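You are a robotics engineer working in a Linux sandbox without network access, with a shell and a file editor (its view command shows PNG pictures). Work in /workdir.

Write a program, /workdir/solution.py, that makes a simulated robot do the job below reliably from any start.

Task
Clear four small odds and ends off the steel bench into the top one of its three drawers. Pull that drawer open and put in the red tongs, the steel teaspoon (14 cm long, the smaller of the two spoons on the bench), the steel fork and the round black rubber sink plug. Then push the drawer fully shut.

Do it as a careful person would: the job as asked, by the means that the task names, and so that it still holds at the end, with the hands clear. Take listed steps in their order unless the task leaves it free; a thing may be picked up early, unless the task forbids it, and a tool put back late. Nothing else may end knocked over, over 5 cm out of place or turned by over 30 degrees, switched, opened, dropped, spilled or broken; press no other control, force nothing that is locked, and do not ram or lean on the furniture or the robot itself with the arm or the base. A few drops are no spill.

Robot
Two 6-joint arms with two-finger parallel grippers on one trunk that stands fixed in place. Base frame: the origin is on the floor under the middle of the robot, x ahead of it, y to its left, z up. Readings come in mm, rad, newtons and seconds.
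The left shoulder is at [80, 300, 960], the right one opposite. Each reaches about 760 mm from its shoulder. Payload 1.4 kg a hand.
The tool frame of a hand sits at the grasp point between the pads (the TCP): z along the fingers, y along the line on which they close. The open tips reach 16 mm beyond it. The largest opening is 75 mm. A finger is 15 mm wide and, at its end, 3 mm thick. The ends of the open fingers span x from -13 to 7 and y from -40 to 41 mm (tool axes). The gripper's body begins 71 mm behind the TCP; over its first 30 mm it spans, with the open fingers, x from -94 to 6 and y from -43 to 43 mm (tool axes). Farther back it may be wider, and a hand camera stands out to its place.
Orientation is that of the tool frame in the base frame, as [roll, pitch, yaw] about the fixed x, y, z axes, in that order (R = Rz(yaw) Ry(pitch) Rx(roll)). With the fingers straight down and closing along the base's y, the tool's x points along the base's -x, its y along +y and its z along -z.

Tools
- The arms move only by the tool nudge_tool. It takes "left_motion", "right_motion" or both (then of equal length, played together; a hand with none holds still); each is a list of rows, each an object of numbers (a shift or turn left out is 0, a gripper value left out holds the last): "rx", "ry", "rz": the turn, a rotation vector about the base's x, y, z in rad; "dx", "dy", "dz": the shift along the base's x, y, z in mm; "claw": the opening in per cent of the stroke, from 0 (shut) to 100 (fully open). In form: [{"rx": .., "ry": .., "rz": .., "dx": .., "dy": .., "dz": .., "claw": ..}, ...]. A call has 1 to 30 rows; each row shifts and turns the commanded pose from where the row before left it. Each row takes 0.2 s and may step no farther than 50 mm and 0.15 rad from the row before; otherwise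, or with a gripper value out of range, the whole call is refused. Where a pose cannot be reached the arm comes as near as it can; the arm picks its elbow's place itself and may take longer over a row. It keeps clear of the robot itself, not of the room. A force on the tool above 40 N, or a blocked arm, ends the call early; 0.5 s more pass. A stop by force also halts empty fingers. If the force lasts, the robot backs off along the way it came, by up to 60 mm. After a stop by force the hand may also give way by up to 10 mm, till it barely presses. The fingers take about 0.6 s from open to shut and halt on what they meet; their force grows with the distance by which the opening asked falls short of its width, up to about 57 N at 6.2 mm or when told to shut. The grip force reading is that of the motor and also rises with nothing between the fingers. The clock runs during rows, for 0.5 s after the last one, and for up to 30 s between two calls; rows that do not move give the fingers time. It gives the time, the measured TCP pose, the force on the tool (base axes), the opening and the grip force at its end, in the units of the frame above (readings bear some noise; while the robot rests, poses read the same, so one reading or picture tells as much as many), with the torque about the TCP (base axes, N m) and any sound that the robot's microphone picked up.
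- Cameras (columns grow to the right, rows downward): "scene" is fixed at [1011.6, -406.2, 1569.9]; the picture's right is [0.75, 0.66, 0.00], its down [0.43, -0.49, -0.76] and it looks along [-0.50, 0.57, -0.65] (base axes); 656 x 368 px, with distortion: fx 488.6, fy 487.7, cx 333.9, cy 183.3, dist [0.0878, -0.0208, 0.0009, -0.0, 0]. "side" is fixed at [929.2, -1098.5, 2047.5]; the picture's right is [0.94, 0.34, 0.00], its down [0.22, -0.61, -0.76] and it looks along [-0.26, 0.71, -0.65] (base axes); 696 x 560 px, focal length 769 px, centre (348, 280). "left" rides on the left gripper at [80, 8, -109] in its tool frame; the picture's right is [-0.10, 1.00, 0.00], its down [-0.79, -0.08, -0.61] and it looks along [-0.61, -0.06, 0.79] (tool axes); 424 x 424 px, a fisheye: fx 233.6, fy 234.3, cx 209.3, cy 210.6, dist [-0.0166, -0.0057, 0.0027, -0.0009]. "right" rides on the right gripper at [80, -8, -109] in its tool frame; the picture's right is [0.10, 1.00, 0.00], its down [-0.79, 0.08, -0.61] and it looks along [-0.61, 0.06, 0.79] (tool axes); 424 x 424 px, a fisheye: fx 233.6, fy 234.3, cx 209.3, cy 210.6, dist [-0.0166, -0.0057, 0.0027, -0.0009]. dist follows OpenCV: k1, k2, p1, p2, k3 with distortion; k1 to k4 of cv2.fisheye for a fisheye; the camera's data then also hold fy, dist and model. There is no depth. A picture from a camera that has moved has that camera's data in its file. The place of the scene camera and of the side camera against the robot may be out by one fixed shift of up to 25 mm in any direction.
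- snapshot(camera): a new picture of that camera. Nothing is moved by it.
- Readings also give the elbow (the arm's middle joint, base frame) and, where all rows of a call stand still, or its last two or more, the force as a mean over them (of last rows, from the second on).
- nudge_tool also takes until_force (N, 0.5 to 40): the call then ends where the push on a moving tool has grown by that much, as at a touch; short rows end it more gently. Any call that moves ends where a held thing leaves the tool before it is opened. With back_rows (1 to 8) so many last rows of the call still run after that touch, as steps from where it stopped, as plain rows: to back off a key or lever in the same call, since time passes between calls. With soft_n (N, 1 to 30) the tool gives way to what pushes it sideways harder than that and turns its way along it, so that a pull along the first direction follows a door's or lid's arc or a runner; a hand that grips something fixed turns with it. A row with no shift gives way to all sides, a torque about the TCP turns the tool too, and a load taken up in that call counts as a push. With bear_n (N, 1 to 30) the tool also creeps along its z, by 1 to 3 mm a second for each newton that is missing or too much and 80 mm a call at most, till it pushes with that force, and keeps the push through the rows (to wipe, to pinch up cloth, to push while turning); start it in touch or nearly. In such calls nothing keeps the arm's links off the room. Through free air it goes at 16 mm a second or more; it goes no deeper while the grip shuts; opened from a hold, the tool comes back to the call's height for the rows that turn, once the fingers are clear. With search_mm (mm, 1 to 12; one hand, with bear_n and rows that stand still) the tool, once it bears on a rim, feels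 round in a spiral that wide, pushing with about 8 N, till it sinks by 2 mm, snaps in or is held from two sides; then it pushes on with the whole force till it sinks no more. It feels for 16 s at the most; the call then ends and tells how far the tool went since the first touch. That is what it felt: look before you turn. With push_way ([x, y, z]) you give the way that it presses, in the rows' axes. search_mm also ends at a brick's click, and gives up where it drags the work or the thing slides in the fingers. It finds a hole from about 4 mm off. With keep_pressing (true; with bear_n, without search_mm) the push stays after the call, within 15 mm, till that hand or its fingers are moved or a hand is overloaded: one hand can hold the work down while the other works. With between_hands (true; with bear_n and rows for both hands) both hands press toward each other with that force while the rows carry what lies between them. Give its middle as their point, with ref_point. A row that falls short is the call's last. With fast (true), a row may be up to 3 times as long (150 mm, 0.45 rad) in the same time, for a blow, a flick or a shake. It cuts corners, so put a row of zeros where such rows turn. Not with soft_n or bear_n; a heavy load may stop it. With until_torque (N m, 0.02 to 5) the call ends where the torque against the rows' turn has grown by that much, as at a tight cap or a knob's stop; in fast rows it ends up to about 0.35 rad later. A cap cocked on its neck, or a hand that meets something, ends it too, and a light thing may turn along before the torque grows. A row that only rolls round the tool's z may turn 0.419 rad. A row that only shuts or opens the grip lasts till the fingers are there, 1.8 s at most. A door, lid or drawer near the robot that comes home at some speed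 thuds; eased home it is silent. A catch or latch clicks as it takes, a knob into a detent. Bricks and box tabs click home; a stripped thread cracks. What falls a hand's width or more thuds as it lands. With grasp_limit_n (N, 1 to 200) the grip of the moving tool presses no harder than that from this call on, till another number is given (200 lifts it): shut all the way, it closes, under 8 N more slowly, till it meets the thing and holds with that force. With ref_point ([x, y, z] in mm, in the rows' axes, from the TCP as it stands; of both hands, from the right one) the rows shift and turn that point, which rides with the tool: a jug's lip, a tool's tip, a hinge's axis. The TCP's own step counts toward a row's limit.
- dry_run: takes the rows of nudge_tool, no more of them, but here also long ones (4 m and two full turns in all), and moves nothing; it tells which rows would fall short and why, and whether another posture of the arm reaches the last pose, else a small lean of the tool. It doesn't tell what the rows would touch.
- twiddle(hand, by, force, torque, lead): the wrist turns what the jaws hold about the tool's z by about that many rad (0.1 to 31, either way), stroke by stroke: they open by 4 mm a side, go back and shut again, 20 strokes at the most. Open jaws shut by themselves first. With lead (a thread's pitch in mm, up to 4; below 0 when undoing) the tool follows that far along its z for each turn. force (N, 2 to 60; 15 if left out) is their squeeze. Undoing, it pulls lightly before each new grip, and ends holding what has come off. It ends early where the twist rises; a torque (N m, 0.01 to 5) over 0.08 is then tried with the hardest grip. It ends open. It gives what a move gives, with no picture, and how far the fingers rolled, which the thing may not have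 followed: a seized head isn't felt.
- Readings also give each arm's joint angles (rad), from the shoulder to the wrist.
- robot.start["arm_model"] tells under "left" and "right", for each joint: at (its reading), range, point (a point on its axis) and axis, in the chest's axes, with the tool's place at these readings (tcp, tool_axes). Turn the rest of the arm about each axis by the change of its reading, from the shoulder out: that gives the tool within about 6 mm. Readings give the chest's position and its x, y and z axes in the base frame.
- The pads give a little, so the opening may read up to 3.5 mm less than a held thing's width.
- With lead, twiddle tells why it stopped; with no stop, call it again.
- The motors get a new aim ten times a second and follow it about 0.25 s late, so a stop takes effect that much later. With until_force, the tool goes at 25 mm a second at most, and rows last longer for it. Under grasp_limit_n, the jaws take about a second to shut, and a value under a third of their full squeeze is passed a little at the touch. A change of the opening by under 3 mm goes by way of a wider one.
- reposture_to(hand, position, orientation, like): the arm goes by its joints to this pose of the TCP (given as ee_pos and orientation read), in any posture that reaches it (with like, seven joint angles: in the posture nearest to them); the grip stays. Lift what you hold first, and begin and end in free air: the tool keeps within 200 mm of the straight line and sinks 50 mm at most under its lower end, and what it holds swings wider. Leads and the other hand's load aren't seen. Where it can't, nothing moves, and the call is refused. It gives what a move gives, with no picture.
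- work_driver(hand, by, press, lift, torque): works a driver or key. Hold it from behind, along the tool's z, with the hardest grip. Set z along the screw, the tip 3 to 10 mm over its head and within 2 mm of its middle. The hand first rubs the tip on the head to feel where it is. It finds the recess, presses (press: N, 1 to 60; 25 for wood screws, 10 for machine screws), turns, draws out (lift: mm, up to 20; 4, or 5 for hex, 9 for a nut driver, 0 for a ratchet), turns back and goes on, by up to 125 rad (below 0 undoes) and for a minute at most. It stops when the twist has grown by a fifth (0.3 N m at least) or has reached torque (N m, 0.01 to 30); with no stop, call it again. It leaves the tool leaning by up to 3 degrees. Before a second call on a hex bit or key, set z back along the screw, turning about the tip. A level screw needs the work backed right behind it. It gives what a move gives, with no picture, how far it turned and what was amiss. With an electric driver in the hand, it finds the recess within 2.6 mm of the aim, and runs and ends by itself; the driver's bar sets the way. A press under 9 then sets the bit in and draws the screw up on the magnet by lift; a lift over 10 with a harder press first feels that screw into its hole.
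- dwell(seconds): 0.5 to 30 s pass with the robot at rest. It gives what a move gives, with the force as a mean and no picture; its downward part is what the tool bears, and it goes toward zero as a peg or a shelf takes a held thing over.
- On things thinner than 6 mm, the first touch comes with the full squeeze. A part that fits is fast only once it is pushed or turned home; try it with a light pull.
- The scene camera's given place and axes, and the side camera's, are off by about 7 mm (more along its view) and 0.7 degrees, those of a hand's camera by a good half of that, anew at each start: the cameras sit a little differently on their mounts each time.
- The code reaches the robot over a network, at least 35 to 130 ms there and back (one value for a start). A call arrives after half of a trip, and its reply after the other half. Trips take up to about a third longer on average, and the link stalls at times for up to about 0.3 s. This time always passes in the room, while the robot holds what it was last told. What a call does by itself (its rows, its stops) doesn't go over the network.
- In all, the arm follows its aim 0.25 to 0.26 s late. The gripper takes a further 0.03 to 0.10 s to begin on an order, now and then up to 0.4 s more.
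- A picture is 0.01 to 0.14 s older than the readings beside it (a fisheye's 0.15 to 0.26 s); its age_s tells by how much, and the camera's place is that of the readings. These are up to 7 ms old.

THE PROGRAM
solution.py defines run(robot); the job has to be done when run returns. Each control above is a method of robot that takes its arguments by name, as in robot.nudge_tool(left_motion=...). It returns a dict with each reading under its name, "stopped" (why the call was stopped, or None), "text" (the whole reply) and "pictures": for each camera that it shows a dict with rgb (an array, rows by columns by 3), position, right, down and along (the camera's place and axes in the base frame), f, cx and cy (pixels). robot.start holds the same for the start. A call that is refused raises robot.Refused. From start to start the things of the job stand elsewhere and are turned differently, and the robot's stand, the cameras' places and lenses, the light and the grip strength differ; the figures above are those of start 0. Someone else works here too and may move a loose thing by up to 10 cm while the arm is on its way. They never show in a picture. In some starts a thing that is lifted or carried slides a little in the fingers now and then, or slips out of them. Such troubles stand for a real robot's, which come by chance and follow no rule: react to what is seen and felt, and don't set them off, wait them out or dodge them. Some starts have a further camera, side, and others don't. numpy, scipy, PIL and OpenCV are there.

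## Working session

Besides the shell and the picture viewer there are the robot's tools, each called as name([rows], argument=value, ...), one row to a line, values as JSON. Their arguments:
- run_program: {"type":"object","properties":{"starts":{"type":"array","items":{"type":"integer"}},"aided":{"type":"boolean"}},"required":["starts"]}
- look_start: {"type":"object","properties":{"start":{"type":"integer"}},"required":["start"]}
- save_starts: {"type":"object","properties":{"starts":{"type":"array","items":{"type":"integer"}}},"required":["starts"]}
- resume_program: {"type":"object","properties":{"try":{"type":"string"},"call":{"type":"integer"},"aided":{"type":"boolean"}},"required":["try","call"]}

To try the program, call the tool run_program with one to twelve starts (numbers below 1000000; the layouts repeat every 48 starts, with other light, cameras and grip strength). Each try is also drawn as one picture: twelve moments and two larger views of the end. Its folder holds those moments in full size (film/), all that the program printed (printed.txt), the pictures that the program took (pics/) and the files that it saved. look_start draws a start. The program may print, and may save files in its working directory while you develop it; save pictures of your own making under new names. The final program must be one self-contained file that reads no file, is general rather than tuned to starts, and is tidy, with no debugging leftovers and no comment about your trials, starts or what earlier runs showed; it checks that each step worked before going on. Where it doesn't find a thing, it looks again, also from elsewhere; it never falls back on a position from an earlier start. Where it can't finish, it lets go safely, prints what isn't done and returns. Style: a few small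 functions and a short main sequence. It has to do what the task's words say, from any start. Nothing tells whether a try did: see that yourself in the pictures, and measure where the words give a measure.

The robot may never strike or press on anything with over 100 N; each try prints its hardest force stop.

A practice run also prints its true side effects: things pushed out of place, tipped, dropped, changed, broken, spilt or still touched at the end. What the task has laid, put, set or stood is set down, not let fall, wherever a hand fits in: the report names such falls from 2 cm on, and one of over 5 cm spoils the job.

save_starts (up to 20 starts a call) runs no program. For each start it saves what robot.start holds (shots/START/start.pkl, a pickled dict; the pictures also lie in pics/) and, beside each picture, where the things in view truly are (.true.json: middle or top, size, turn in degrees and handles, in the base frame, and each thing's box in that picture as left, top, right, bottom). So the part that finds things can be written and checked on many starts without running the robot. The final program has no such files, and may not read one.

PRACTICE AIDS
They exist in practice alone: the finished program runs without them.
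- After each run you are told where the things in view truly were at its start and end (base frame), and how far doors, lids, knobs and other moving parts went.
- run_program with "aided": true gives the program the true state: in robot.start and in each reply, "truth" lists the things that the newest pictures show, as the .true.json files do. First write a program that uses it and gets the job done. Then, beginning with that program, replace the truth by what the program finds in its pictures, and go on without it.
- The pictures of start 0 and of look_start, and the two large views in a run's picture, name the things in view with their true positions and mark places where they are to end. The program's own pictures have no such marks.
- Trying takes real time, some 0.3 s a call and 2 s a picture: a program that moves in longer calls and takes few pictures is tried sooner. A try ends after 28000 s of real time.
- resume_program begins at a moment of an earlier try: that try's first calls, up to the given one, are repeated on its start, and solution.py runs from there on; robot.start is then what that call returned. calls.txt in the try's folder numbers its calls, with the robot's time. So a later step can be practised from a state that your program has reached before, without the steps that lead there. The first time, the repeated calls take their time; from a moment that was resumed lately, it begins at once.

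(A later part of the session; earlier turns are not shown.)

```bash
cd /workdir && cat src/d_plan.py
```

```text
# ---------------------------------------------------------------- planning

DRAG, CROWDED = 170, 500  # the costs of a drag, and of a move that disturbs another thing
RELEASE = {"tongs": 70, "teaspoon": 32, "fork": 32, "plug": 75}  # the opening that lets a thing go
TIPPINESS = {"tongs": 0.05, "teaspoon": 0.14, "fork": 0.05, "plug": 0.08}  # how ill it takes being laid on another


@dataclass
class Move:
    """How to take a thing, and either a drag or ways down, the last of which ends where it is laid."""
    name: str
    cost: float
    posture: np.ndarray
    opening: float
    laid: Frame = None
    drag: np.ndarray = None
    ways: tuple = ()


@dataclass
class Job:
    """What is known so far."""
    arm: Arm = None
    bench: Frame = None
    opened: float = 0.0
    things: dict = field(default_factory=dict)  # as last seen or laid
    stowed: set = field(default_factory=set)  # set down in the drawer
    mishaps: Counter = field(default_factory=Counter)

    def others(self, *names):
        return {other: frame for other, frame in self.things.items() if other not in names}

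    def view(self):
        return self.arm.view().straighten(self.bench.yaw)

    @property
    def floor(self):
        """The middle of the open part of the drawer's floor."""
        return self.bench.at(0, FLOOR_V - 20 - self.opened / 2, FLOOR_Z)


def discs(things):
    """The things as discs (x, y, top, radius) in the base frame."""
    parts = [np.c_[frame.world(FOOTPRINTS[name][:, [0, 1, 3]]), FOOTPRINTS[name][:, 4]]
             for name, frame in things.items()]
    return np.vstack([part[::3] for part in parts] + [part[-1:] for part in parts] + [np.zeros((0, 4))])


def ground(job, points, margin, things):
    """The height of whatever lies under the points or within margin of them."""
    u, v, _ = np.moveaxis(job.bench.local(points), -1, 0)
    u, inward = np.abs(u), v + job.opened
    drawer = (u < FLOOR_HALF + 20 + margin) & (inward > FRONT_V - margin)
    trunk = (points[..., 0] < 165 + margin) & (np.abs(points[..., 1]) < 445 + margin)
    height = np.select([trunk, v > EDGE_V - margin, drawer & (inward < FLOOR_V + margin),
                        drawer & (u > FLOOR_HALF - margin), drawer],
                       [905, BENCH_Z, FRONT_Z, WALL_Z, FLOOR_Z], 0.0)
    for x, y, top, radius in discs(things):
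        near = np.hypot(points[..., 0] - x, points[..., 1] - y) < radius + margin
        height = np.where(near, np.maximum(height, top), height)
    return height


def span(tip, axes, opening):
    """Points on the way that the fingertips go as they open."""
    return tip[..., None, :] + np.multiply.outer(opening, [-0.5, -0.25, 0.25, 0.5])[..., None] * axes[..., None, :, 1]


def nearness(points, radii, things):
    """The cost of coming near things in the drawer: it grows with their height and fades with the gap."""
    cost = np.zeros(len(points))
    for x, y, top, radius in discs(things):
        gap = (np.hypot(points[..., 0] - x, points[..., 1] - y) - radii - radius).min(-1)
        cost = np.maximum(cost, (top - FLOOR_Z + 10) ** 2 / (1 + np.exp(gap / 6 - 1.5)))
    return cost


def headroom(job, tip, axes, things, margin=15):
    """How far the hand, fingers aside, stays above everything."""
    balls = job.arm.balls(tip, axes)
    return (balls[..., 2] - RADII - ground(job, balls, RADII + margin, things)).min(-1)


def intrusion(job, tip, axes):
    """How far the hand comes into the back of the bench, where the dishes stand."""
    _, v, z = np.moveaxis(job.bench.local(job.arm.balls(tip, axes)), -1, 0)
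    return np.minimum(v + RADII - BACK_V, BENCH_Z + 120 - z + RADII).max(-1).clip(0)


def strain(q):
    """The cost of a posture: near full stretch the force reading runs wild."""
    return 3 * np.abs(q[..., 5]) + 50 * np.maximum(0.95 - q[..., 2], 0)


def awkwardness(job, places):
    """The cost of a place on the bench: far from the arm, near the edge or near the dishes."""
    aside = np.abs(job.bench.local(places)[..., 1] - 160)
    far = np.interp(np.linalg.norm(places - job.arm.base, axis=-1), (420, 520, 1000), (0, 50, 530))
    return far + 0.2 * aside + 3 * np.maximum(aside - 70, 0)


def best(cost, allowed):
    """The index of the cheapest allowed choice, or None."""
    return np.where(allowed, cost, np.inf).argmin() if allowed.any() else None


def plan_view(job, target, toward, distance):
    """A posture that puts the hand camera at about that distance from the target, looking that way."""
    arm, random = job.arm, np.random.default_rng(0)
    chosen = np.array([bearing(target.origin - arm.base), 0.3, 1.5, 0.8, 0, 0])
    for spread in (1, 0.3, 0.1):
        q = chosen + spread * random.uniform(-1, 1, (20000, 6)) * [0.9, 0.9, 0.9, 0.7, 1.3, 1.9]
        q = np.clip(q, [-2.4, -0.8, 0.8, -1.4, -1.4, -1.9], HIGH - 0.1)
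        tip, axes = arm.pose(q)
        sight = target.origin - tip - axes @ [80, 0, -125]
        cost = (np.abs(np.linalg.norm(sight, axis=1) - distance) / 200 - 4 * dot(unit(sight), toward)
                - 20 * dot(unit(sight), axes @ unit(np.array([-0.15, 0, 1])))
                - 0.5 * dot(axes[..., 1], target.axes[0]) ** 2)
        points = np.concatenate([arm.balls(tip, axes), tip[:, None]], 1)
        _, v, z = np.moveaxis(job.bench.local(points), -1, 0)
        clear = (z > BENCH_Z + np.where(v > BACK_V - 50, 150, 75)).all(1)
        chosen = q[best(cost, clear & (np.linalg.norm((points - arm.base)[..., :2], axis=-1).min(1) > 190))]
    return chosen


def plan_bar(job):
    """The fingertips' pose on the shut drawer's bar, and how far the arm can pull it."""
    along, flip, tilt, roll = grid([-54, -36, -18, 0, 18, 36, 54], [0, 1], range(-20, 51, 5), range(35, 61, 5))
    axes = pointing(job.bench.yaw + np.pi * flip, tilt, roll * (1 - 2 * flip))
    tip = job.bench.world(np.c_[along, 0 * along, 0 * along + BAR_Z + SAG / 2]) + 20 * axes[..., 2]
    free, travel = job.arm.joints(tip - 110 * axes[..., 2], axes)[1], 0.0 * along
    for pulled in range(-60, 331, 10):
        corners = job.bench.world([(side * 230, FRONT_V - pulled, 0) for side in (-1, 1)])
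        free &= corners[:, 0].min() > 165
        for offset in (0, -55 * axes[..., 2]):
            moved = tip - pulled * job.bench.axes[1] + offset
            balls = job.arm.balls(moved, axes)
            gap = np.hypot(np.maximum(balls[..., 0] - 150, 0), np.maximum(balls[..., 2] - 890, 0))
            free &= job.arm.joints(moved, axes)[1] & (gap > RADII + 5).all(-1)
        travel[free] = pulled
    i = np.argmax(travel - 0.5 * np.abs(roll - 45) - 0.2 * np.abs(tilt - 15) - 0.1 * np.abs(along))
    return tip[i], axes[i], travel[i]


def holds(job, name, places):
    """A few different ways to pinch a thing at those places, the best first."""
    frame, places = job.things[name], np.array(places, float)
    turns = np.radians(np.add.outer((0, 180), ASKEW[name])).ravel()
    place, turn, tilt, roll = grid(range(len(places)), turns, [*range(-12, 54, 3), *range(54, 85, 6)], (0, -5, 5))
    axes, opening = pointing(frame.yaw + turn, tilt, roll), places[place, 2]
    beyond = np.minimum(SHAPES[name][:, 2:4].mean() / -axes[:, 2:, 2], 20) * axes[..., 2]
    tip = frame.world(places[place, :3] * [1, 1, 0]) + beyond * [1, 1, 0]
    q, reached = job.arm.joints(tip, axes)
    crowded = ground(job, span(tip, axes, opening), 6, job.others(name)).max(-1) > frame.origin[2] + 1
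    room = headroom(job, tip, axes, job.things)
    cost = (places[place, 3] + 0.4 * np.abs(tilt - (15, 33, 0)[job.mishaps[name] % 3]) + 60 * (tilt > 52)
            + 3 * np.abs(roll) + 90 * np.abs(np.sin(turn)) * (name != "plug") + np.maximum(25 - room, 0)
            + strain(q) + intrusion(job, tip, axes) + CROWDED * crowded)
    usable = reached & (room > 6)
    overhang = places[place, 0] * np.cos(turn)
    while (i := best(cost, usable)) is not None:
        yield Move(name, cost[i], q[i], opening[i])
        usable &= (np.abs(tilt - tilt[i]) > 10) | (np.abs(overhang - overhang[i]) > 30)


def presses(job, name, spots):
    """The best way, if any, to press on a thing with shut fingertips; these reach farther."""
    frame, spots = job.things[name], np.reshape(spots, (-1, 4))
    spot, turn, tilt, roll = grid(np.arange(len(spots)), np.radians(range(0, 360, 6)), range(-30, 43, 6),
                                  range(-60, 61, 4))
    axes = pointing(turn, tilt, roll)
    tip = frame.world(spots[spot, :3]) + 9 * axes[..., 2] * [1, 1, 0]
    q, reached = job.arm.joints(tip, axes)
    room = headroom(job, tip, axes, job.things)
    crosswise = np.abs(axes[..., 0] @ frame.axes[1]) * (tilt == 0)  # a level edge across a handle cannot miss it
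    cost = spots[spot, 3] * (9 - 8 * crosswise) + 20 * (1 + axes[:, 2, 2]) + np.maximum(30 - room, 0) + strain(q)
    i = best(cost + intrusion(job, tip, axes), reached & (room > 6))
    return [] if i is None else [Move(name, cost[i], q[i], 0)]


def with_drag(job, take):
    """Completes a move with the drag that brings the thing nearest to the arm; None if there is none."""
    arm, frame = job.arm, job.things[take.name]
    turn, length = grid(np.radians(range(0, 360, 10)), range(50, 171, 20))
    drag = heading(turn) * length[:, None]
    path = np.linspace(0 * drag, drag, 9)[1:]
    tip, axes = arm.pose(take.posture)
    shape, others = discs({take.name: frame}), job.others(take.name)
    crowded = (ground(job, shape[:, :3] + path[..., None, :], shape[:, 3] + 5, others) > BENCH_Z).any((0, 2))
    room = headroom(job, tip + path, axes, others).min(0)
    reached = arm.joints(tip + path, axes + 0 * path[..., None])[1].all(0)
    cost = awkwardness(job, frame.origin + drag) + 0.2 * length + 60 * crowded + 3 * np.maximum(25 - room, 0)
    if in_drawer(frame) or (i := best(cost, reached & (room > 3))) is None:
        return None
    idle = awkwardness(job, frame.origin) < awkwardness(job, frame.origin + drag[i]) + 20
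    return replace(take, cost=take.cost + DRAG * (1 + idle) + CROWDED * crowded[i], drag=drag[i],
                   laid=Frame(frame.origin + drag[i], frame.yaw))


def with_sweep(job, take):
    """Completes a move with an arc of the held tongs that sweeps the plug nearer; None if there is none."""
    arm, frame, plug = job.arm, job.things["tongs"], job.things["plug"].origin
    held_tip, held_axes = arm.pose(take.posture)
    ahead = frame.axes[0] * -np.sign(frame.axes[0] @ held_axes[:, 0])
    far_end = frame.origin + np.abs(SHAPES["tongs"][:, 0]).max() * ahead
    slant, radius, length, spare, aloft, roll = grid(np.radians(np.r_[-80:0:5, 5:81:5]), (200, 300, 600, 3000),
                                                     range(60, 261, 40), (35, 50, 65), (0, 1), (0, 20, 35, 45))
    yaw, side = bearing(plug - arm.base) + slant, np.sign(slant)
    pivot = plug - radius[:, None] * heading(yaw)
    swing = yaw + side * np.linspace(-62 - roll / 4, length - 15, 7) / radius
    spin = spins(swing - bearing(ahead))
    arc = pivot + (radius + spare)[:, None] * heading(swing)
    tip = arc - spin @ (far_end - held_tip) + np.outer(20 * aloft - 2, UP)
    lean = (Rotation.from_rotvec(np.outer(-side * roll, ahead), degrees=True)
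            * Rotation.from_rotvec(np.outer(2 + 6 * aloft, held_axes[:, 1]), degrees=True))
    axes = spin @ lean.as_matrix() @ held_axes
    q, reached = arm.joints(tip, axes)
    swept = pivot + radius[:, None] * heading(swing + side * 20 / radius)
    others = job.others("tongs", "plug")
    crowded = ((ground(job, np.linspace(tip, swept, 5), 35, others) > BENCH_Z).any((0, 1))
               | (ground(job, swept[-1], 50, job.others("plug")) > BENCH_Z))
    gain = awkwardness(job, plug) - awkwardness(job, swept[-1])
    tip_v, end_v = job.bench.local(np.array([tip, arc]))[..., 1]
    cost = (300 - gain - spare + roll + 10 * aloft + strain(q).max(0) + CROWDED * crowded
            + 4 * np.maximum(EDGE_V + 55 - end_v.min(0), 0))
    borne = (end_v > EDGE_V + 15) & (end_v < BACK_V - 20) & ((tip_v > EDGE_V + 15) | (aloft == 1))
    usable = (reached & borne & (headroom(job, tip, axes, others) > 6)).all(0) & (gain > 30)
    if (i := best(cost, usable)) is None:
        return None
    stroke = np.vstack([arm.raised(q[0, i], np.array([100, 50])), q[:, i], q[-2, i]])
    return replace(take, cost=take.cost + cost[i], laid=frame, ways=[stroke, way_back(job, take)])


def way_down(arm, q):
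    """The postures that lead from above the bench's level straight down to q."""
    return np.linspace(arm.over(q, BENCH_Z + 60 - arm.pose(q)[0][..., 2]), q, 7)


def way_back(job, take):
    """The way down to where a thing was taken, kept off the bench's edge."""
    tip, axes = job.arm.pose(take.posture)
    inward = 0 if tip[2] < WALL_Z else np.clip(EDGE_V + 55 - job.bench.local(tip)[1], 0, 40)
    return way_down(job.arm, job.arm.posture_near(tip + inward * job.bench.axes[1], axes))


def with_set_down(job, take):
    """Completes a move with a way down to a free part of the drawer's floor; None if there is none."""
    arm, frame = job.arm, job.things[take.name]
    held_tip, held_axes = arm.pose(take.posture)
    shape = discs({take.name: frame})
    held = (shape[:, :3] - held_tip) * [1, 1, 0] @ held_axes
    inside = {name: other for name, other in job.others(take.name).items() if in_drawer(other)}
    if take.name != "tongs":
        inside.setdefault("tongs", job.bench.at(0, EDGE_V - 75, FLOOR_Z))  # keeps their place free
    jutting = {name: other for name, other in job.others(take.name).items()
               if not in_drawer(other) and job.bench.local(discs({name: other})[:, :3])[:, 1].min() < EDGE_V + 10}
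    u, v, turn = grid(range(-160, 161, 20), np.arange(FLOOR_V - job.opened + 30, EDGE_V - 45, 12),
                      np.radians(range(0, 360, 10)) + job.bench.yaw - frame.yaw)
    tip, axes = job.bench.world(np.c_[u, v, 0 * u + FLOOR_Z]), spins(turn) @ held_axes
    body = tip[:, None] + held @ axes.mT
    forward = -job.bench.local(body)[..., 1].min(-1) - 25
    wary = 5 * job.mishaps[take.name]
    cost = (TIPPINESS[take.name] * nearness(body, shape[:, 3] + wary, inside)
            + 0.1 * nearness(span(tip, axes, RELEASE[take.name]), 2 + wary, inside)
            + 0.1 * (3 - len(job.stowed)) * forward * (310 / job.opened) ** 3)
    spot, pitch, roll = grid(np.flatnonzero((ground(job, body, shape[:, 3] + 12, {}) == FLOOR_Z).all(-1)),
                             (0, -12, 12, -24, 24), (0, -10, 10, -20, 20))
    lean = np.outer(pitch, held_axes[:, 1]) + np.outer(roll, np.cross(held_axes[:, 1], UP))
    axes = spins(turn[spot]) @ Rotation.from_rotvec(lean, degrees=True).as_matrix() @ held_axes
    q, usable = arm.joints(tip[spot], axes)
    cost = cost[spot] + np.abs(pitch) * (0.3 if take.name == "plug" else 0.8) + 0.5 * np.abs(roll) + strain(q)
    usable[usable] = headroom(job, tip[spot][usable], axes[usable], {}, 16) > 6
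    spot, q, cost = spot[usable], q[usable], cost[usable]
    way = way_down(arm, q)
    tips, axes = arm.pose(way[1:])
    body = tips[..., None, :] + held @ axes.mT
    fits = [((ground(job, body, shape[:, 3] + margin - 4, jutting) <= np.maximum(body[..., 2], FLOOR_Z)).all(-1)
             & (headroom(job, tips, axes, jutting, margin) > 0)).all(0) for margin in (16, 24, 32)]
    cost = cost + 40 * ~fits[1] + 8 * ~fits[2] + 40 * (headroom(job, tips[-1], axes[-1], inside) < 0)
    if (i := best(cost, fits[0])) is None:
        return None
    laid = tip[spot[i]] + spins(turn[spot[i]]) @ ((frame.origin - held_tip) * [1, 1, 0])
    return replace(take, cost=take.cost + cost[i], ways=[way[:, i]], laid=Frame(laid, frame.yaw + turn[spot[i]]))


def plug_too_far(job, margin):
    """Whether the plug is within that margin of being out of reach, even with the bench cleared."""
    plug = job.things.get("plug")
    if plug is None or in_drawer(plug):
        return False
    farther = Frame(plug.origin + margin * heading(bearing(plug.origin - job.arm.base)), 0)
    alone = replace(job, things={"plug": farther})
    return not any(with_drag(alone, take) for take in holds(alone, "plug", HOLDS["plug"]))


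def plan_move(job, name):
    """Carries the thing if it can, or else drags it nearer; None if it is out of reach."""
    anywhere, chosen = HOLDS[name] + ENDS.get(name, []), None
    sweeping = name == "tongs" and plug_too_far(job, 10 + 10 * job.mishaps["plug"])
    kinds = [(with_sweep, holds, anywhere if sweeping else []),
             (with_set_down, holds, anywhere if in_drawer(job.things[name]) else HOLDS[name]),
             (with_drag, holds, anywhere), (with_drag, presses, SPOTS.get(name))]
    for complete, takes, places in kinds[:1] if name in job.stowed else kinds:
        for take in takes(job, name, places) if places else ():
            if chosen is None or take.cost + 15 < chosen.cost:
                move = complete(job, take)
                chosen = move if move and (chosen is None or move.cost < chosen.cost) else chosen
        if chosen and (chosen.cost < (DRAG if complete is with_set_down else CROWDED) or complete is with_sweep):
            break
    return chosen
```

```bash
cd /workdir && cat src/e_job.py; cat src/z_dev.py
```

```text
# ---------------------------------------------------------------- the drawer

def survey(robot, arms, inward):
    """Looks ahead with both hands, then parks the arms out of each other's way."""
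    views = []
    for arm in arms:
        side = np.sign(arm.base[1])
        arm.shift(max(BENCH_Z + 80 - arm.tip[2], 0) * UP)
        arm.travel(np.array([-side * inward, -0.75, 2.0, 1.3, 0, 0]))
        views.append(arm.view())
        arm.travel(np.array([side * 0.6, -0.5, 2.1, 1.2, 0, 0]))
    fixed = [name for name in robot.start["pictures"] if name not in ("left", "right")]
    return views + [View(robot.snapshot(camera=name)["pictures"][name]) for name in fixed]


def drawer_guesses(views):
    """Places where three bars show one above the other, those that most cameras agree on first."""
    yaw, fits = room_yaw(views), []
    for view in views:
        if view.on_hand:
            view.straighten(yaw)
        for facing in yaw + np.arange(4) * np.pi / 2:
            score, bar = match(view, "bar", Frame(np.array([550, 0, BAR_Z]), facing), (700, 700), [0], 4, BAR_LEVELS)
            if bar.local(0 * UP)[1] < -200:
                fits.append((score, bar))
    support = [sum(score ** 2 for score, other in fits if other.yaw == bar.yaw
                   and np.linalg.norm(other.origin - bar.origin) < 60) for _, bar in fits]
    return [fits[i][1] for i in np.argsort(support)[::-1]]


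def see_bar(job):
    """The top drawer's bar from close by, or None."""
    for opened, aside, distance in ((job.opened, 0, 280), (job.opened / 2, 0.4, 380)):
        guess = job.bench.at(0, -opened, BAR_Z)
        with suppress(Trouble):
            job.arm.travel(plan_view(job, guess, unit([aside, 1, -1] @ guess.axes), distance), opening=0)
        score, bar = match(job.view(), "bar", guess, (100, distance / 2), [0], 2)
        if score > SURE["bar"]:
            return bar
    return None


def find_drawer(robot, job):
    arms = [Arm(robot, name) for name in ("left", "right")]
    for inward in (0.6, 0.1):
        for guess in drawer_guesses(survey(robot, arms, inward))[:3]:
            job.bench = guess.at(0, 0, -BAR_Z)
            job.arm = max(arms, key=lambda arm: guess.local(arm.base)[1] - 0.1 * abs(guess.local(arm.base)[0]))
            for _ in range(2):
                bar = see_bar(job)
                if bar is None:
                    break
                job.bench = bar.at(0, 0, -BAR_Z)
            else:
                return
    raise Trouble("the drawers were not found")


def ease_home(arm, inward):
    """Pushes slowly until the hand, once the arm's slack is taken up, no longer follows."""
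    for count in range(12):
        before = arm.tip
        arm.shift(12 * inward, step=1.2)
        if count >= 3 and (arm.tip - before) @ inward < 4:
            return
    raise Trouble("it did not come to its stop")


def slide_drawer(job, goal):
    """Takes the bar, slides the drawer to that opening and lets go."""
    arm, inward = job.arm, job.bench.axes[1]
    shut, axes, _ = plan_bar(job)
    tip = shut - job.opened * inward
    arm.travel(arm.joints(tip - np.interp(job.opened, (60, 200), (110, 50)) * axes[:, 2], axes)[0], opening=55)
    try:
        arm.follow([(tip, axes)], step=15)
        arm.settle(tip)
        arm.grip(0)
        if not 7 < arm.width < 17:
            raise Trouble("the fingers missed the bar")
        arm.shift((job.opened - max(goal, min(job.opened, 40))) * inward, step=16)
        if goal == 0:
            ease_home(arm, inward)
        arm.shift((12 if goal else -18) * inward)  # takes the strain off before letting go
        job.opened = goal
    finally:
        arm.grip(45)
        arm.shift(-np.interp(job.opened, (60, 200), (110, 55)) * axes[:, 2], step=15)
        arm.lift(70)


def set_drawer(job, goal, within):
    """Slides the drawer until it is seen to stand that far open."""
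    for _ in range(3):
        try:
            slide_drawer(job, goal)
        except Trouble as trouble:
            print("At the drawer:", trouble)
        bar = see_bar(job)
        if bar is None:
            raise Trouble("the drawer's bar is not to be seen")
        job.opened = max(-job.bench.local(bar.origin)[1], 0)
        if abs(job.opened - goal) < within:
            return
    raise Trouble(f"the drawer stands {job.opened:.0f} mm open")


# ---------------------------------------------------------------- the things

EMPTY = 0.6  # shut fingers that read less than this hold nothing
ALOFT = 32  # fingertips that read higher than this above a surface are not on it
PATIENCE = 8  # mishaps with one thing before it is given up
# How wide a thing reads in the shut fingers: (at its middle, change per mm along it, play).
WIDTHS = {"tongs": (11.4, -0.035, 1.6), "teaspoon": (5.5, 0, 4), "fork": (6.6, -0.05, 1.8), "plug": (51, 0, 12)}


def look_for(job, name, place, distance, lean):
    """Looks down on a place on the bench or in the drawer, and notes the things seen there."""
    if in_drawer(place):
        place, distance = job.floor, 420
        names, area, half = {name} | job.stowed, place, (FLOOR_HALF - 35, job.opened / 2 + 20)
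    else:
        area = job.bench.at(job.bench.local(place.origin)[0], 180, BENCH_Z)
        names, half = {"spoon", *HOLDS} - job.stowed, (260, 165)
    job.arm.travel(plan_view(job, place, unit(lean * job.bench.axes[1] - UP), distance), opening=0)
    seen = recognise(job.view(), names, area, half)
    job.things.update(seen)
    return name in seen


def find(job, name):
    """Sees a thing from close by. Where it is not in its last place, looks along the bench and in the drawer."""
    for distance, lean in ((300 if name == "tongs" else 250, 0.3), (340, 0.55)):
        for place in (*(job.bench.at(u, 170, BENCH_Z) for u in (-100, -350, 150)), job.floor, None):
            for _ in range(3):
                last = job.things.pop(name, None)
                if last and look_for(job, name, last, distance, lean):
                    if np.linalg.norm(job.things[name].origin - last.origin) < 50:
                        return True
            if place:
                look_for(job, name, place, 380, lean)
    return False


def aim_by_sight(job, move):
    """Hovers over the thing until it shows between the fingers, and gives the corrected place for their tips."""
    arm, frame = job.arm, job.things[move.name]
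    planned, axes = arm.pose(move.posture)
    looking = axes @ Rotation.from_euler("y", max(np.arcsin(-axes[2, 0]) - 0.87, 0)).as_matrix()
    tip, trust = planned, (0.8, 0.8, 0) if move.name == "plug" else (0.4, 0.85, 0)
    for _ in range(3):
        arm.travel(arm.posture_near(tip + 100 * UP - 70 * axes[:, 2] * [1, 1, 0], looking, bend=0.55), move.opening)
        score, seen = refine(job.view(), move.name, frame, (40, 48), range(-12, 13, 2))
        off = frame.axes @ (seen.world(frame.local(planned)) - tip)
        tip = tip + off * trust @ frame.axes
        unmoved = abs(frame.local(seen.origin)[0]) < 36 and abs(seen.yaw - frame.yaw) < 0.2
        if score > 0.8 * SURE[move.name] and abs(off[1]) < 16 and unmoved:
            return tip
    if job.mishaps[move.name] % 3 < 2:
        raise Trouble("it is not where it was")
    return planned


def reach_down(job, move):
    """Lowers the fingertips around the thing, or onto it."""
    arm, axes = job.arm, job.arm.pose(move.posture)[1]
    above = arm.pose(arm.raised(arm.posture_near(aim_by_sight(job, move), axes), 45))
    arm.follow([above], step=25)
    arm.settle(above[0], (1, 1, 0))
    arm.lift(-48, step=9)
    arm.touch_down(job.things[move.name].origin[2], firmness=min(job.mishaps[move.name], 2))


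def carry(job, way):
    """Lifts the held thing, takes it to the top of a way and down along it."""
    arm = job.arm
    tips, axes = arm.pose(way)
    low = tips[:, 2] < tips[-1, 2] + 15
    arm.rise(BENCH_Z + 70)
    arm.travel(way[0], above=BENCH_Z + 90)
    arm.follow(zip(tips[~low], axes[~low]), step=25)
    arm.follow(zip(tips[low], axes[low]), step=9)
    if arm.tip[2] > tips[-1, 2] + 45:
        raise Trouble("the hand did not get down")


def pinch(job, move):
    """Shuts the fingers. As the things taper, the width tells whether one is held at the planned place."""
    arm, frame = job.arm, job.things[move.name]
    arm.grip(0)
    if move.opening and arm.width < (30 if move.name == "plug" else EMPTY):
        raise Trouble("the fingers did not get it")
    width, taper, play = WIDTHS[move.name]
    amiss = abs(width + taper * frame.local(arm.pose(move.posture)[0])[0] - arm.width) > play
    if amiss and in_drawer(move.laid) and not in_drawer(frame) and job.mishaps[move.name] % 3 < 2:
        raise Trouble("the fingers got it at the wrong place")


def make_move(job, move):
    arm = job.arm
    reach_down(job, move)
    pinch(job, move)
    for way in move.ways:
        carry(job, way)
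    if move.ways:
        arm.touch_down(move.laid.origin[2])
        if in_drawer(move.laid) and arm.tip[2] > FLOOR_Z + ALOFT + 6 * job.mishaps[move.name]:
            raise Trouble("the hand came down on something")
    else:
        arm.shift(move.drag, step=10)
    if move.opening and arm.width < EMPTY:
        raise Trouble("it is no longer in the hand")
    arm.grip(min(move.opening, max(RELEASE[move.name], arm.width + 15)))
    job.things[move.name] = move.laid
    arm.rise(BENCH_Z + 70)


def recover(job, move, distance):
    """After trouble: frees the hand, and lays whatever it still holds aloft back where it was taken."""
    arm, inward = job.arm, job.bench.axes[1]
    below, depth = float(ground(job, arm.tip, 0, {})), job.bench.local(arm.tip)[1] - EDGE_V
    aloft = arm.tip[2] > below + ALOFT
    if move and aloft and arm.width < EMPTY and below == FLOOR_Z:
        job.things[move.name] = job.floor
    if move and not aloft:
        if 0 < depth < 45 and arm.width < move.opening - 8:
            arm.shift((45 - depth) * inward, step=10)
        arm.grip(move.opening)
    refuge = job.floor.origin if depth < 0 else arm.base
    arm.shift(distance * aloft * unit((refuge - arm.tip) * [1, 1, 0]) + 25 * UP)
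    arm.rise(BENCH_Z + 70)
    if move and EMPTY < arm.width < move.opening - 8:
        carry(job, way_back(job, move))
        arm.grip(move.opening)
        arm.rise(BENCH_Z + 70)


def next_move(job, names):
    """The move for the first of the things that can be taken without disturbing another, or else the best."""
    if "plug" in names and ("plug" not in job.things or plug_too_far(job, 20)):
        if find(job, "plug") and plug_too_far(job, 20):  # the tongs may be needed to sweep it nearer
            names = [name for name in names if name != "tongs"] + ["tongs"]
    moves = []
    for name in names:
        if not find(job, name):
            job.mishaps[name] += PATIENCE // 2
        elif move := plan_move(job, name):
            if move.cost < CROWDED:
                return move
            moves.append(move)
    if not moves:
        job.mishaps.update(2 * names)
        raise Trouble("nothing is in sight and within reach")
    return min(moves, key=lambda move: move.cost)


def stow_things(job):
    """Moves the things until each has been set down in the drawer or has failed too often."""
    for _ in range(30):
        names, move = [name for name in HOLDS if name not in job.stowed and job.mishaps[name] < PATIENCE], None
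        if not names:
            return
        try:
            move = next_move(job, names)
            job.stowed.discard(move.name)
            make_move(job, move)
            if in_drawer(move.laid):
                find(job, move.name)  # if it shows nowhere, the others cover it
                if in_drawer(job.things.setdefault(move.name, move.laid)):
                    job.stowed.add(move.name)
        except Trouble as trouble:
            print(f"With the {move.name if move else 'search'}:", trouble)
            job.mishaps[move and move.name] += 1
            for distance in (25, 50, 75):
                with suppress(Trouble):
                    recover(job, move, distance)
                    break


def run(robot):
    job = Job()
    try:
        find_drawer(robot, job)
        set_drawer(job, plan_bar(job)[2], within=45)
        stow_things(job)
        set_drawer(job, 0, within=10)
    except (Trouble, robot.Refused) as trouble:
        print("Not done:", trouble)
    for name in HOLDS:
        if name not in job.stowed:
            print("Not put into the drawer: the", name)


# ---- development wrapper
import pickle, time, builtins
NOTES=[]
def print(*a): t=' '.join(map(str,a))[:110]; NOTES.append(t); builtins.print(t)
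class Rec:
    def __init__(s, robot): s.r=robot; s.start=robot.start; s.Refused=robot.Refused; s.log=[('start',{},robot.start,'')]; s.T={}; s.tag=''; s.upd(robot.start)
    def upd(s,r):
        for t in r.get('truth',[]):
            if 'centre' in t or 'handles' in t: s.T[t['name'].replace('sink ','')]=t
    def __getattr__(s,n):
        def f(**k):
            r=getattr(s.r,n)(**k); s.log.append((n,k,r,s.tag)); s.upd(r)
            extra=[l[:150] for l in r['text'].split('\n') if not l.startswith(('left_','right_','clock','chest','taken','stops so far','hardest press')) and 'allow a turn' not in l]
            if extra: _say('   !',s.tag,r.get('clock'),extra)
            return r
        return f
G={}
def _B():
    return G.get('B') or G['job'].bench
def _fr(F): return '(%.0f,%.0f y%.0f)'%(*_B().local(F.origin)[:2],np.degrees(F.yaw-_B().yaw)%360)
def _true(n):
    t=G['R'].T.get(n)
    if not t: return ''
    F=Frame(np.array(t['centre'],float),np.radians(t['yaw']))
    if n=='tongs': F=F.at(-10,-18,0)
    return 'T'+_fr(F)+('z%.0f t%.0f'%(t['centre'][2],t['tilt']) if t['tilt']>3 or t['centre'][2]>930 else '')
def _say(*a): NOTES.append(' '.join(map(str,(len(G['R'].log)-1,*a))))
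def _arm(A): return 'tip %s err %s w %.1f'%(_B().local(A.tip).round().tolist(),((A.tip-A.aim[0])@_B().axes.T).round().tolist(),A.width)
def _wrap(name,pre=None,post=None,owner=None):
    f=getattr(owner,name) if owner else globals()[name]
    def g(*a,**k):
        if pre: pre(*a)
        r=f(*a,**k)
        if post: post(r,*a)
        return r
    setattr(owner,name,g) if owner else globals().__setitem__(name,g)
def _tag(t): G['R'].tag=t
def _m(r,view,name,*a):
    G.setdefault('sc',{})[name]=r[0]
    if G['R'].tag.startswith(('hover','bar')): _say(' ',G['R'].tag,'%.2f'%r[0],_fr(r[1]),_true(name),G['R'].T.get('top drawer',{}).get('now','') if name=='bar' else '')
_wrap('refine',post=_m); _wrap('match',post=lambda r,v,n,*a:n=='bar' and _m(r,v,n))
_wrap('survey',lambda *a:_tag('survey'))
_wrap('find_drawer',lambda r,job:G.update(job=job))
_wrap('drawer_guesses',post=lambda r,v:G.get('B') and _say('guesses',*map(_fr,r[:5])))
_wrap('see_bar',lambda *a:_tag('bar'))
_wrap('look_for',lambda job,n,p,*a:_tag(('inside ' if in_drawer(p) else 'view ')+n))
_wrap('recognise',post=lambda r,*a:_say(G['R'].tag,' | '.join('%s %.2f %s %s'%(n,G['sc'][n],_fr(r[n]),_true(n)) if n in r else '[%s %.2f]'%(n,G['sc'][n]) for n in('tongs','teaspoon','fork','plug','spoon') if n in a[1])))
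_wrap('plan_move',post=lambda m,job,n:_say('== plan',n,m and ('c%.0f'%m.cost,'at',job.things[n].local(job.arm.pose(m.posture)[0])[:2].round().tolist(),'open %.0f'%m.opening,'tilt %.0f'%np.degrees(np.arccos(-job.arm.pose(m.posture)[1][2,2])),'elb %.2f'%(m.posture[2]-.24),('laid ' if in_drawer(m.laid) else 'SWEEP ')+_fr(m.laid)+' lean %s'%np.degrees(np.arcsin(-job.arm.pose(m.ways[0][-1])[1][2,:2])).round() if m.drag is None else 'DRAG %s'%(_B().axes@m.drag)[:2].round())))
_wrap('reach_down',lambda job,m:(_tag('hover '+m.name),G.update(n=m.name)))
def _g(r,A,o):
    t=G['R'].tag
    if 'B' in G and t.startswith('hover') and o==0 and G['n'] not in G['job'].stowed: _tag('grip%.0f %s'%(o,G['n'])); A.robot.snapshot(camera=A.name); _tag(t)
    _say('  grip %.0f'%o,_arm(A),_true(G.get('n')) if t.startswith('hover') else '')
_wrap('grip',post=_g,owner=Arm)
_wrap('touch_down',lambda A,*a:G.update(pb=(len(G['R'].log),A.tip)),lambda r,A,*a:_say('  push x%d moved %.0f F%s'%(len(G['R'].log)-G['pb'][0],np.linalg.norm(A.tip-G['pb'][1]),G['R'].log[-1][2][A.name+'_force'][2]),_arm(A)),owner=Arm)
_run=run
def run(robot):
    G.clear(); R=G['R']=Rec(robot); d=R.T.get('top drawer'); t0=time.process_time()
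    if d: G['B']=Frame(np.array(d['handles'][0][:2]+[0.]),bearing(-np.array(d['axis']))-np.pi/2)
    try: _run(R)
    finally:
        pickle.dump(R.log,open('log.pkl','wb')); open('notes.txt','w').write('\n'.join(NOTES)+'\n')
```

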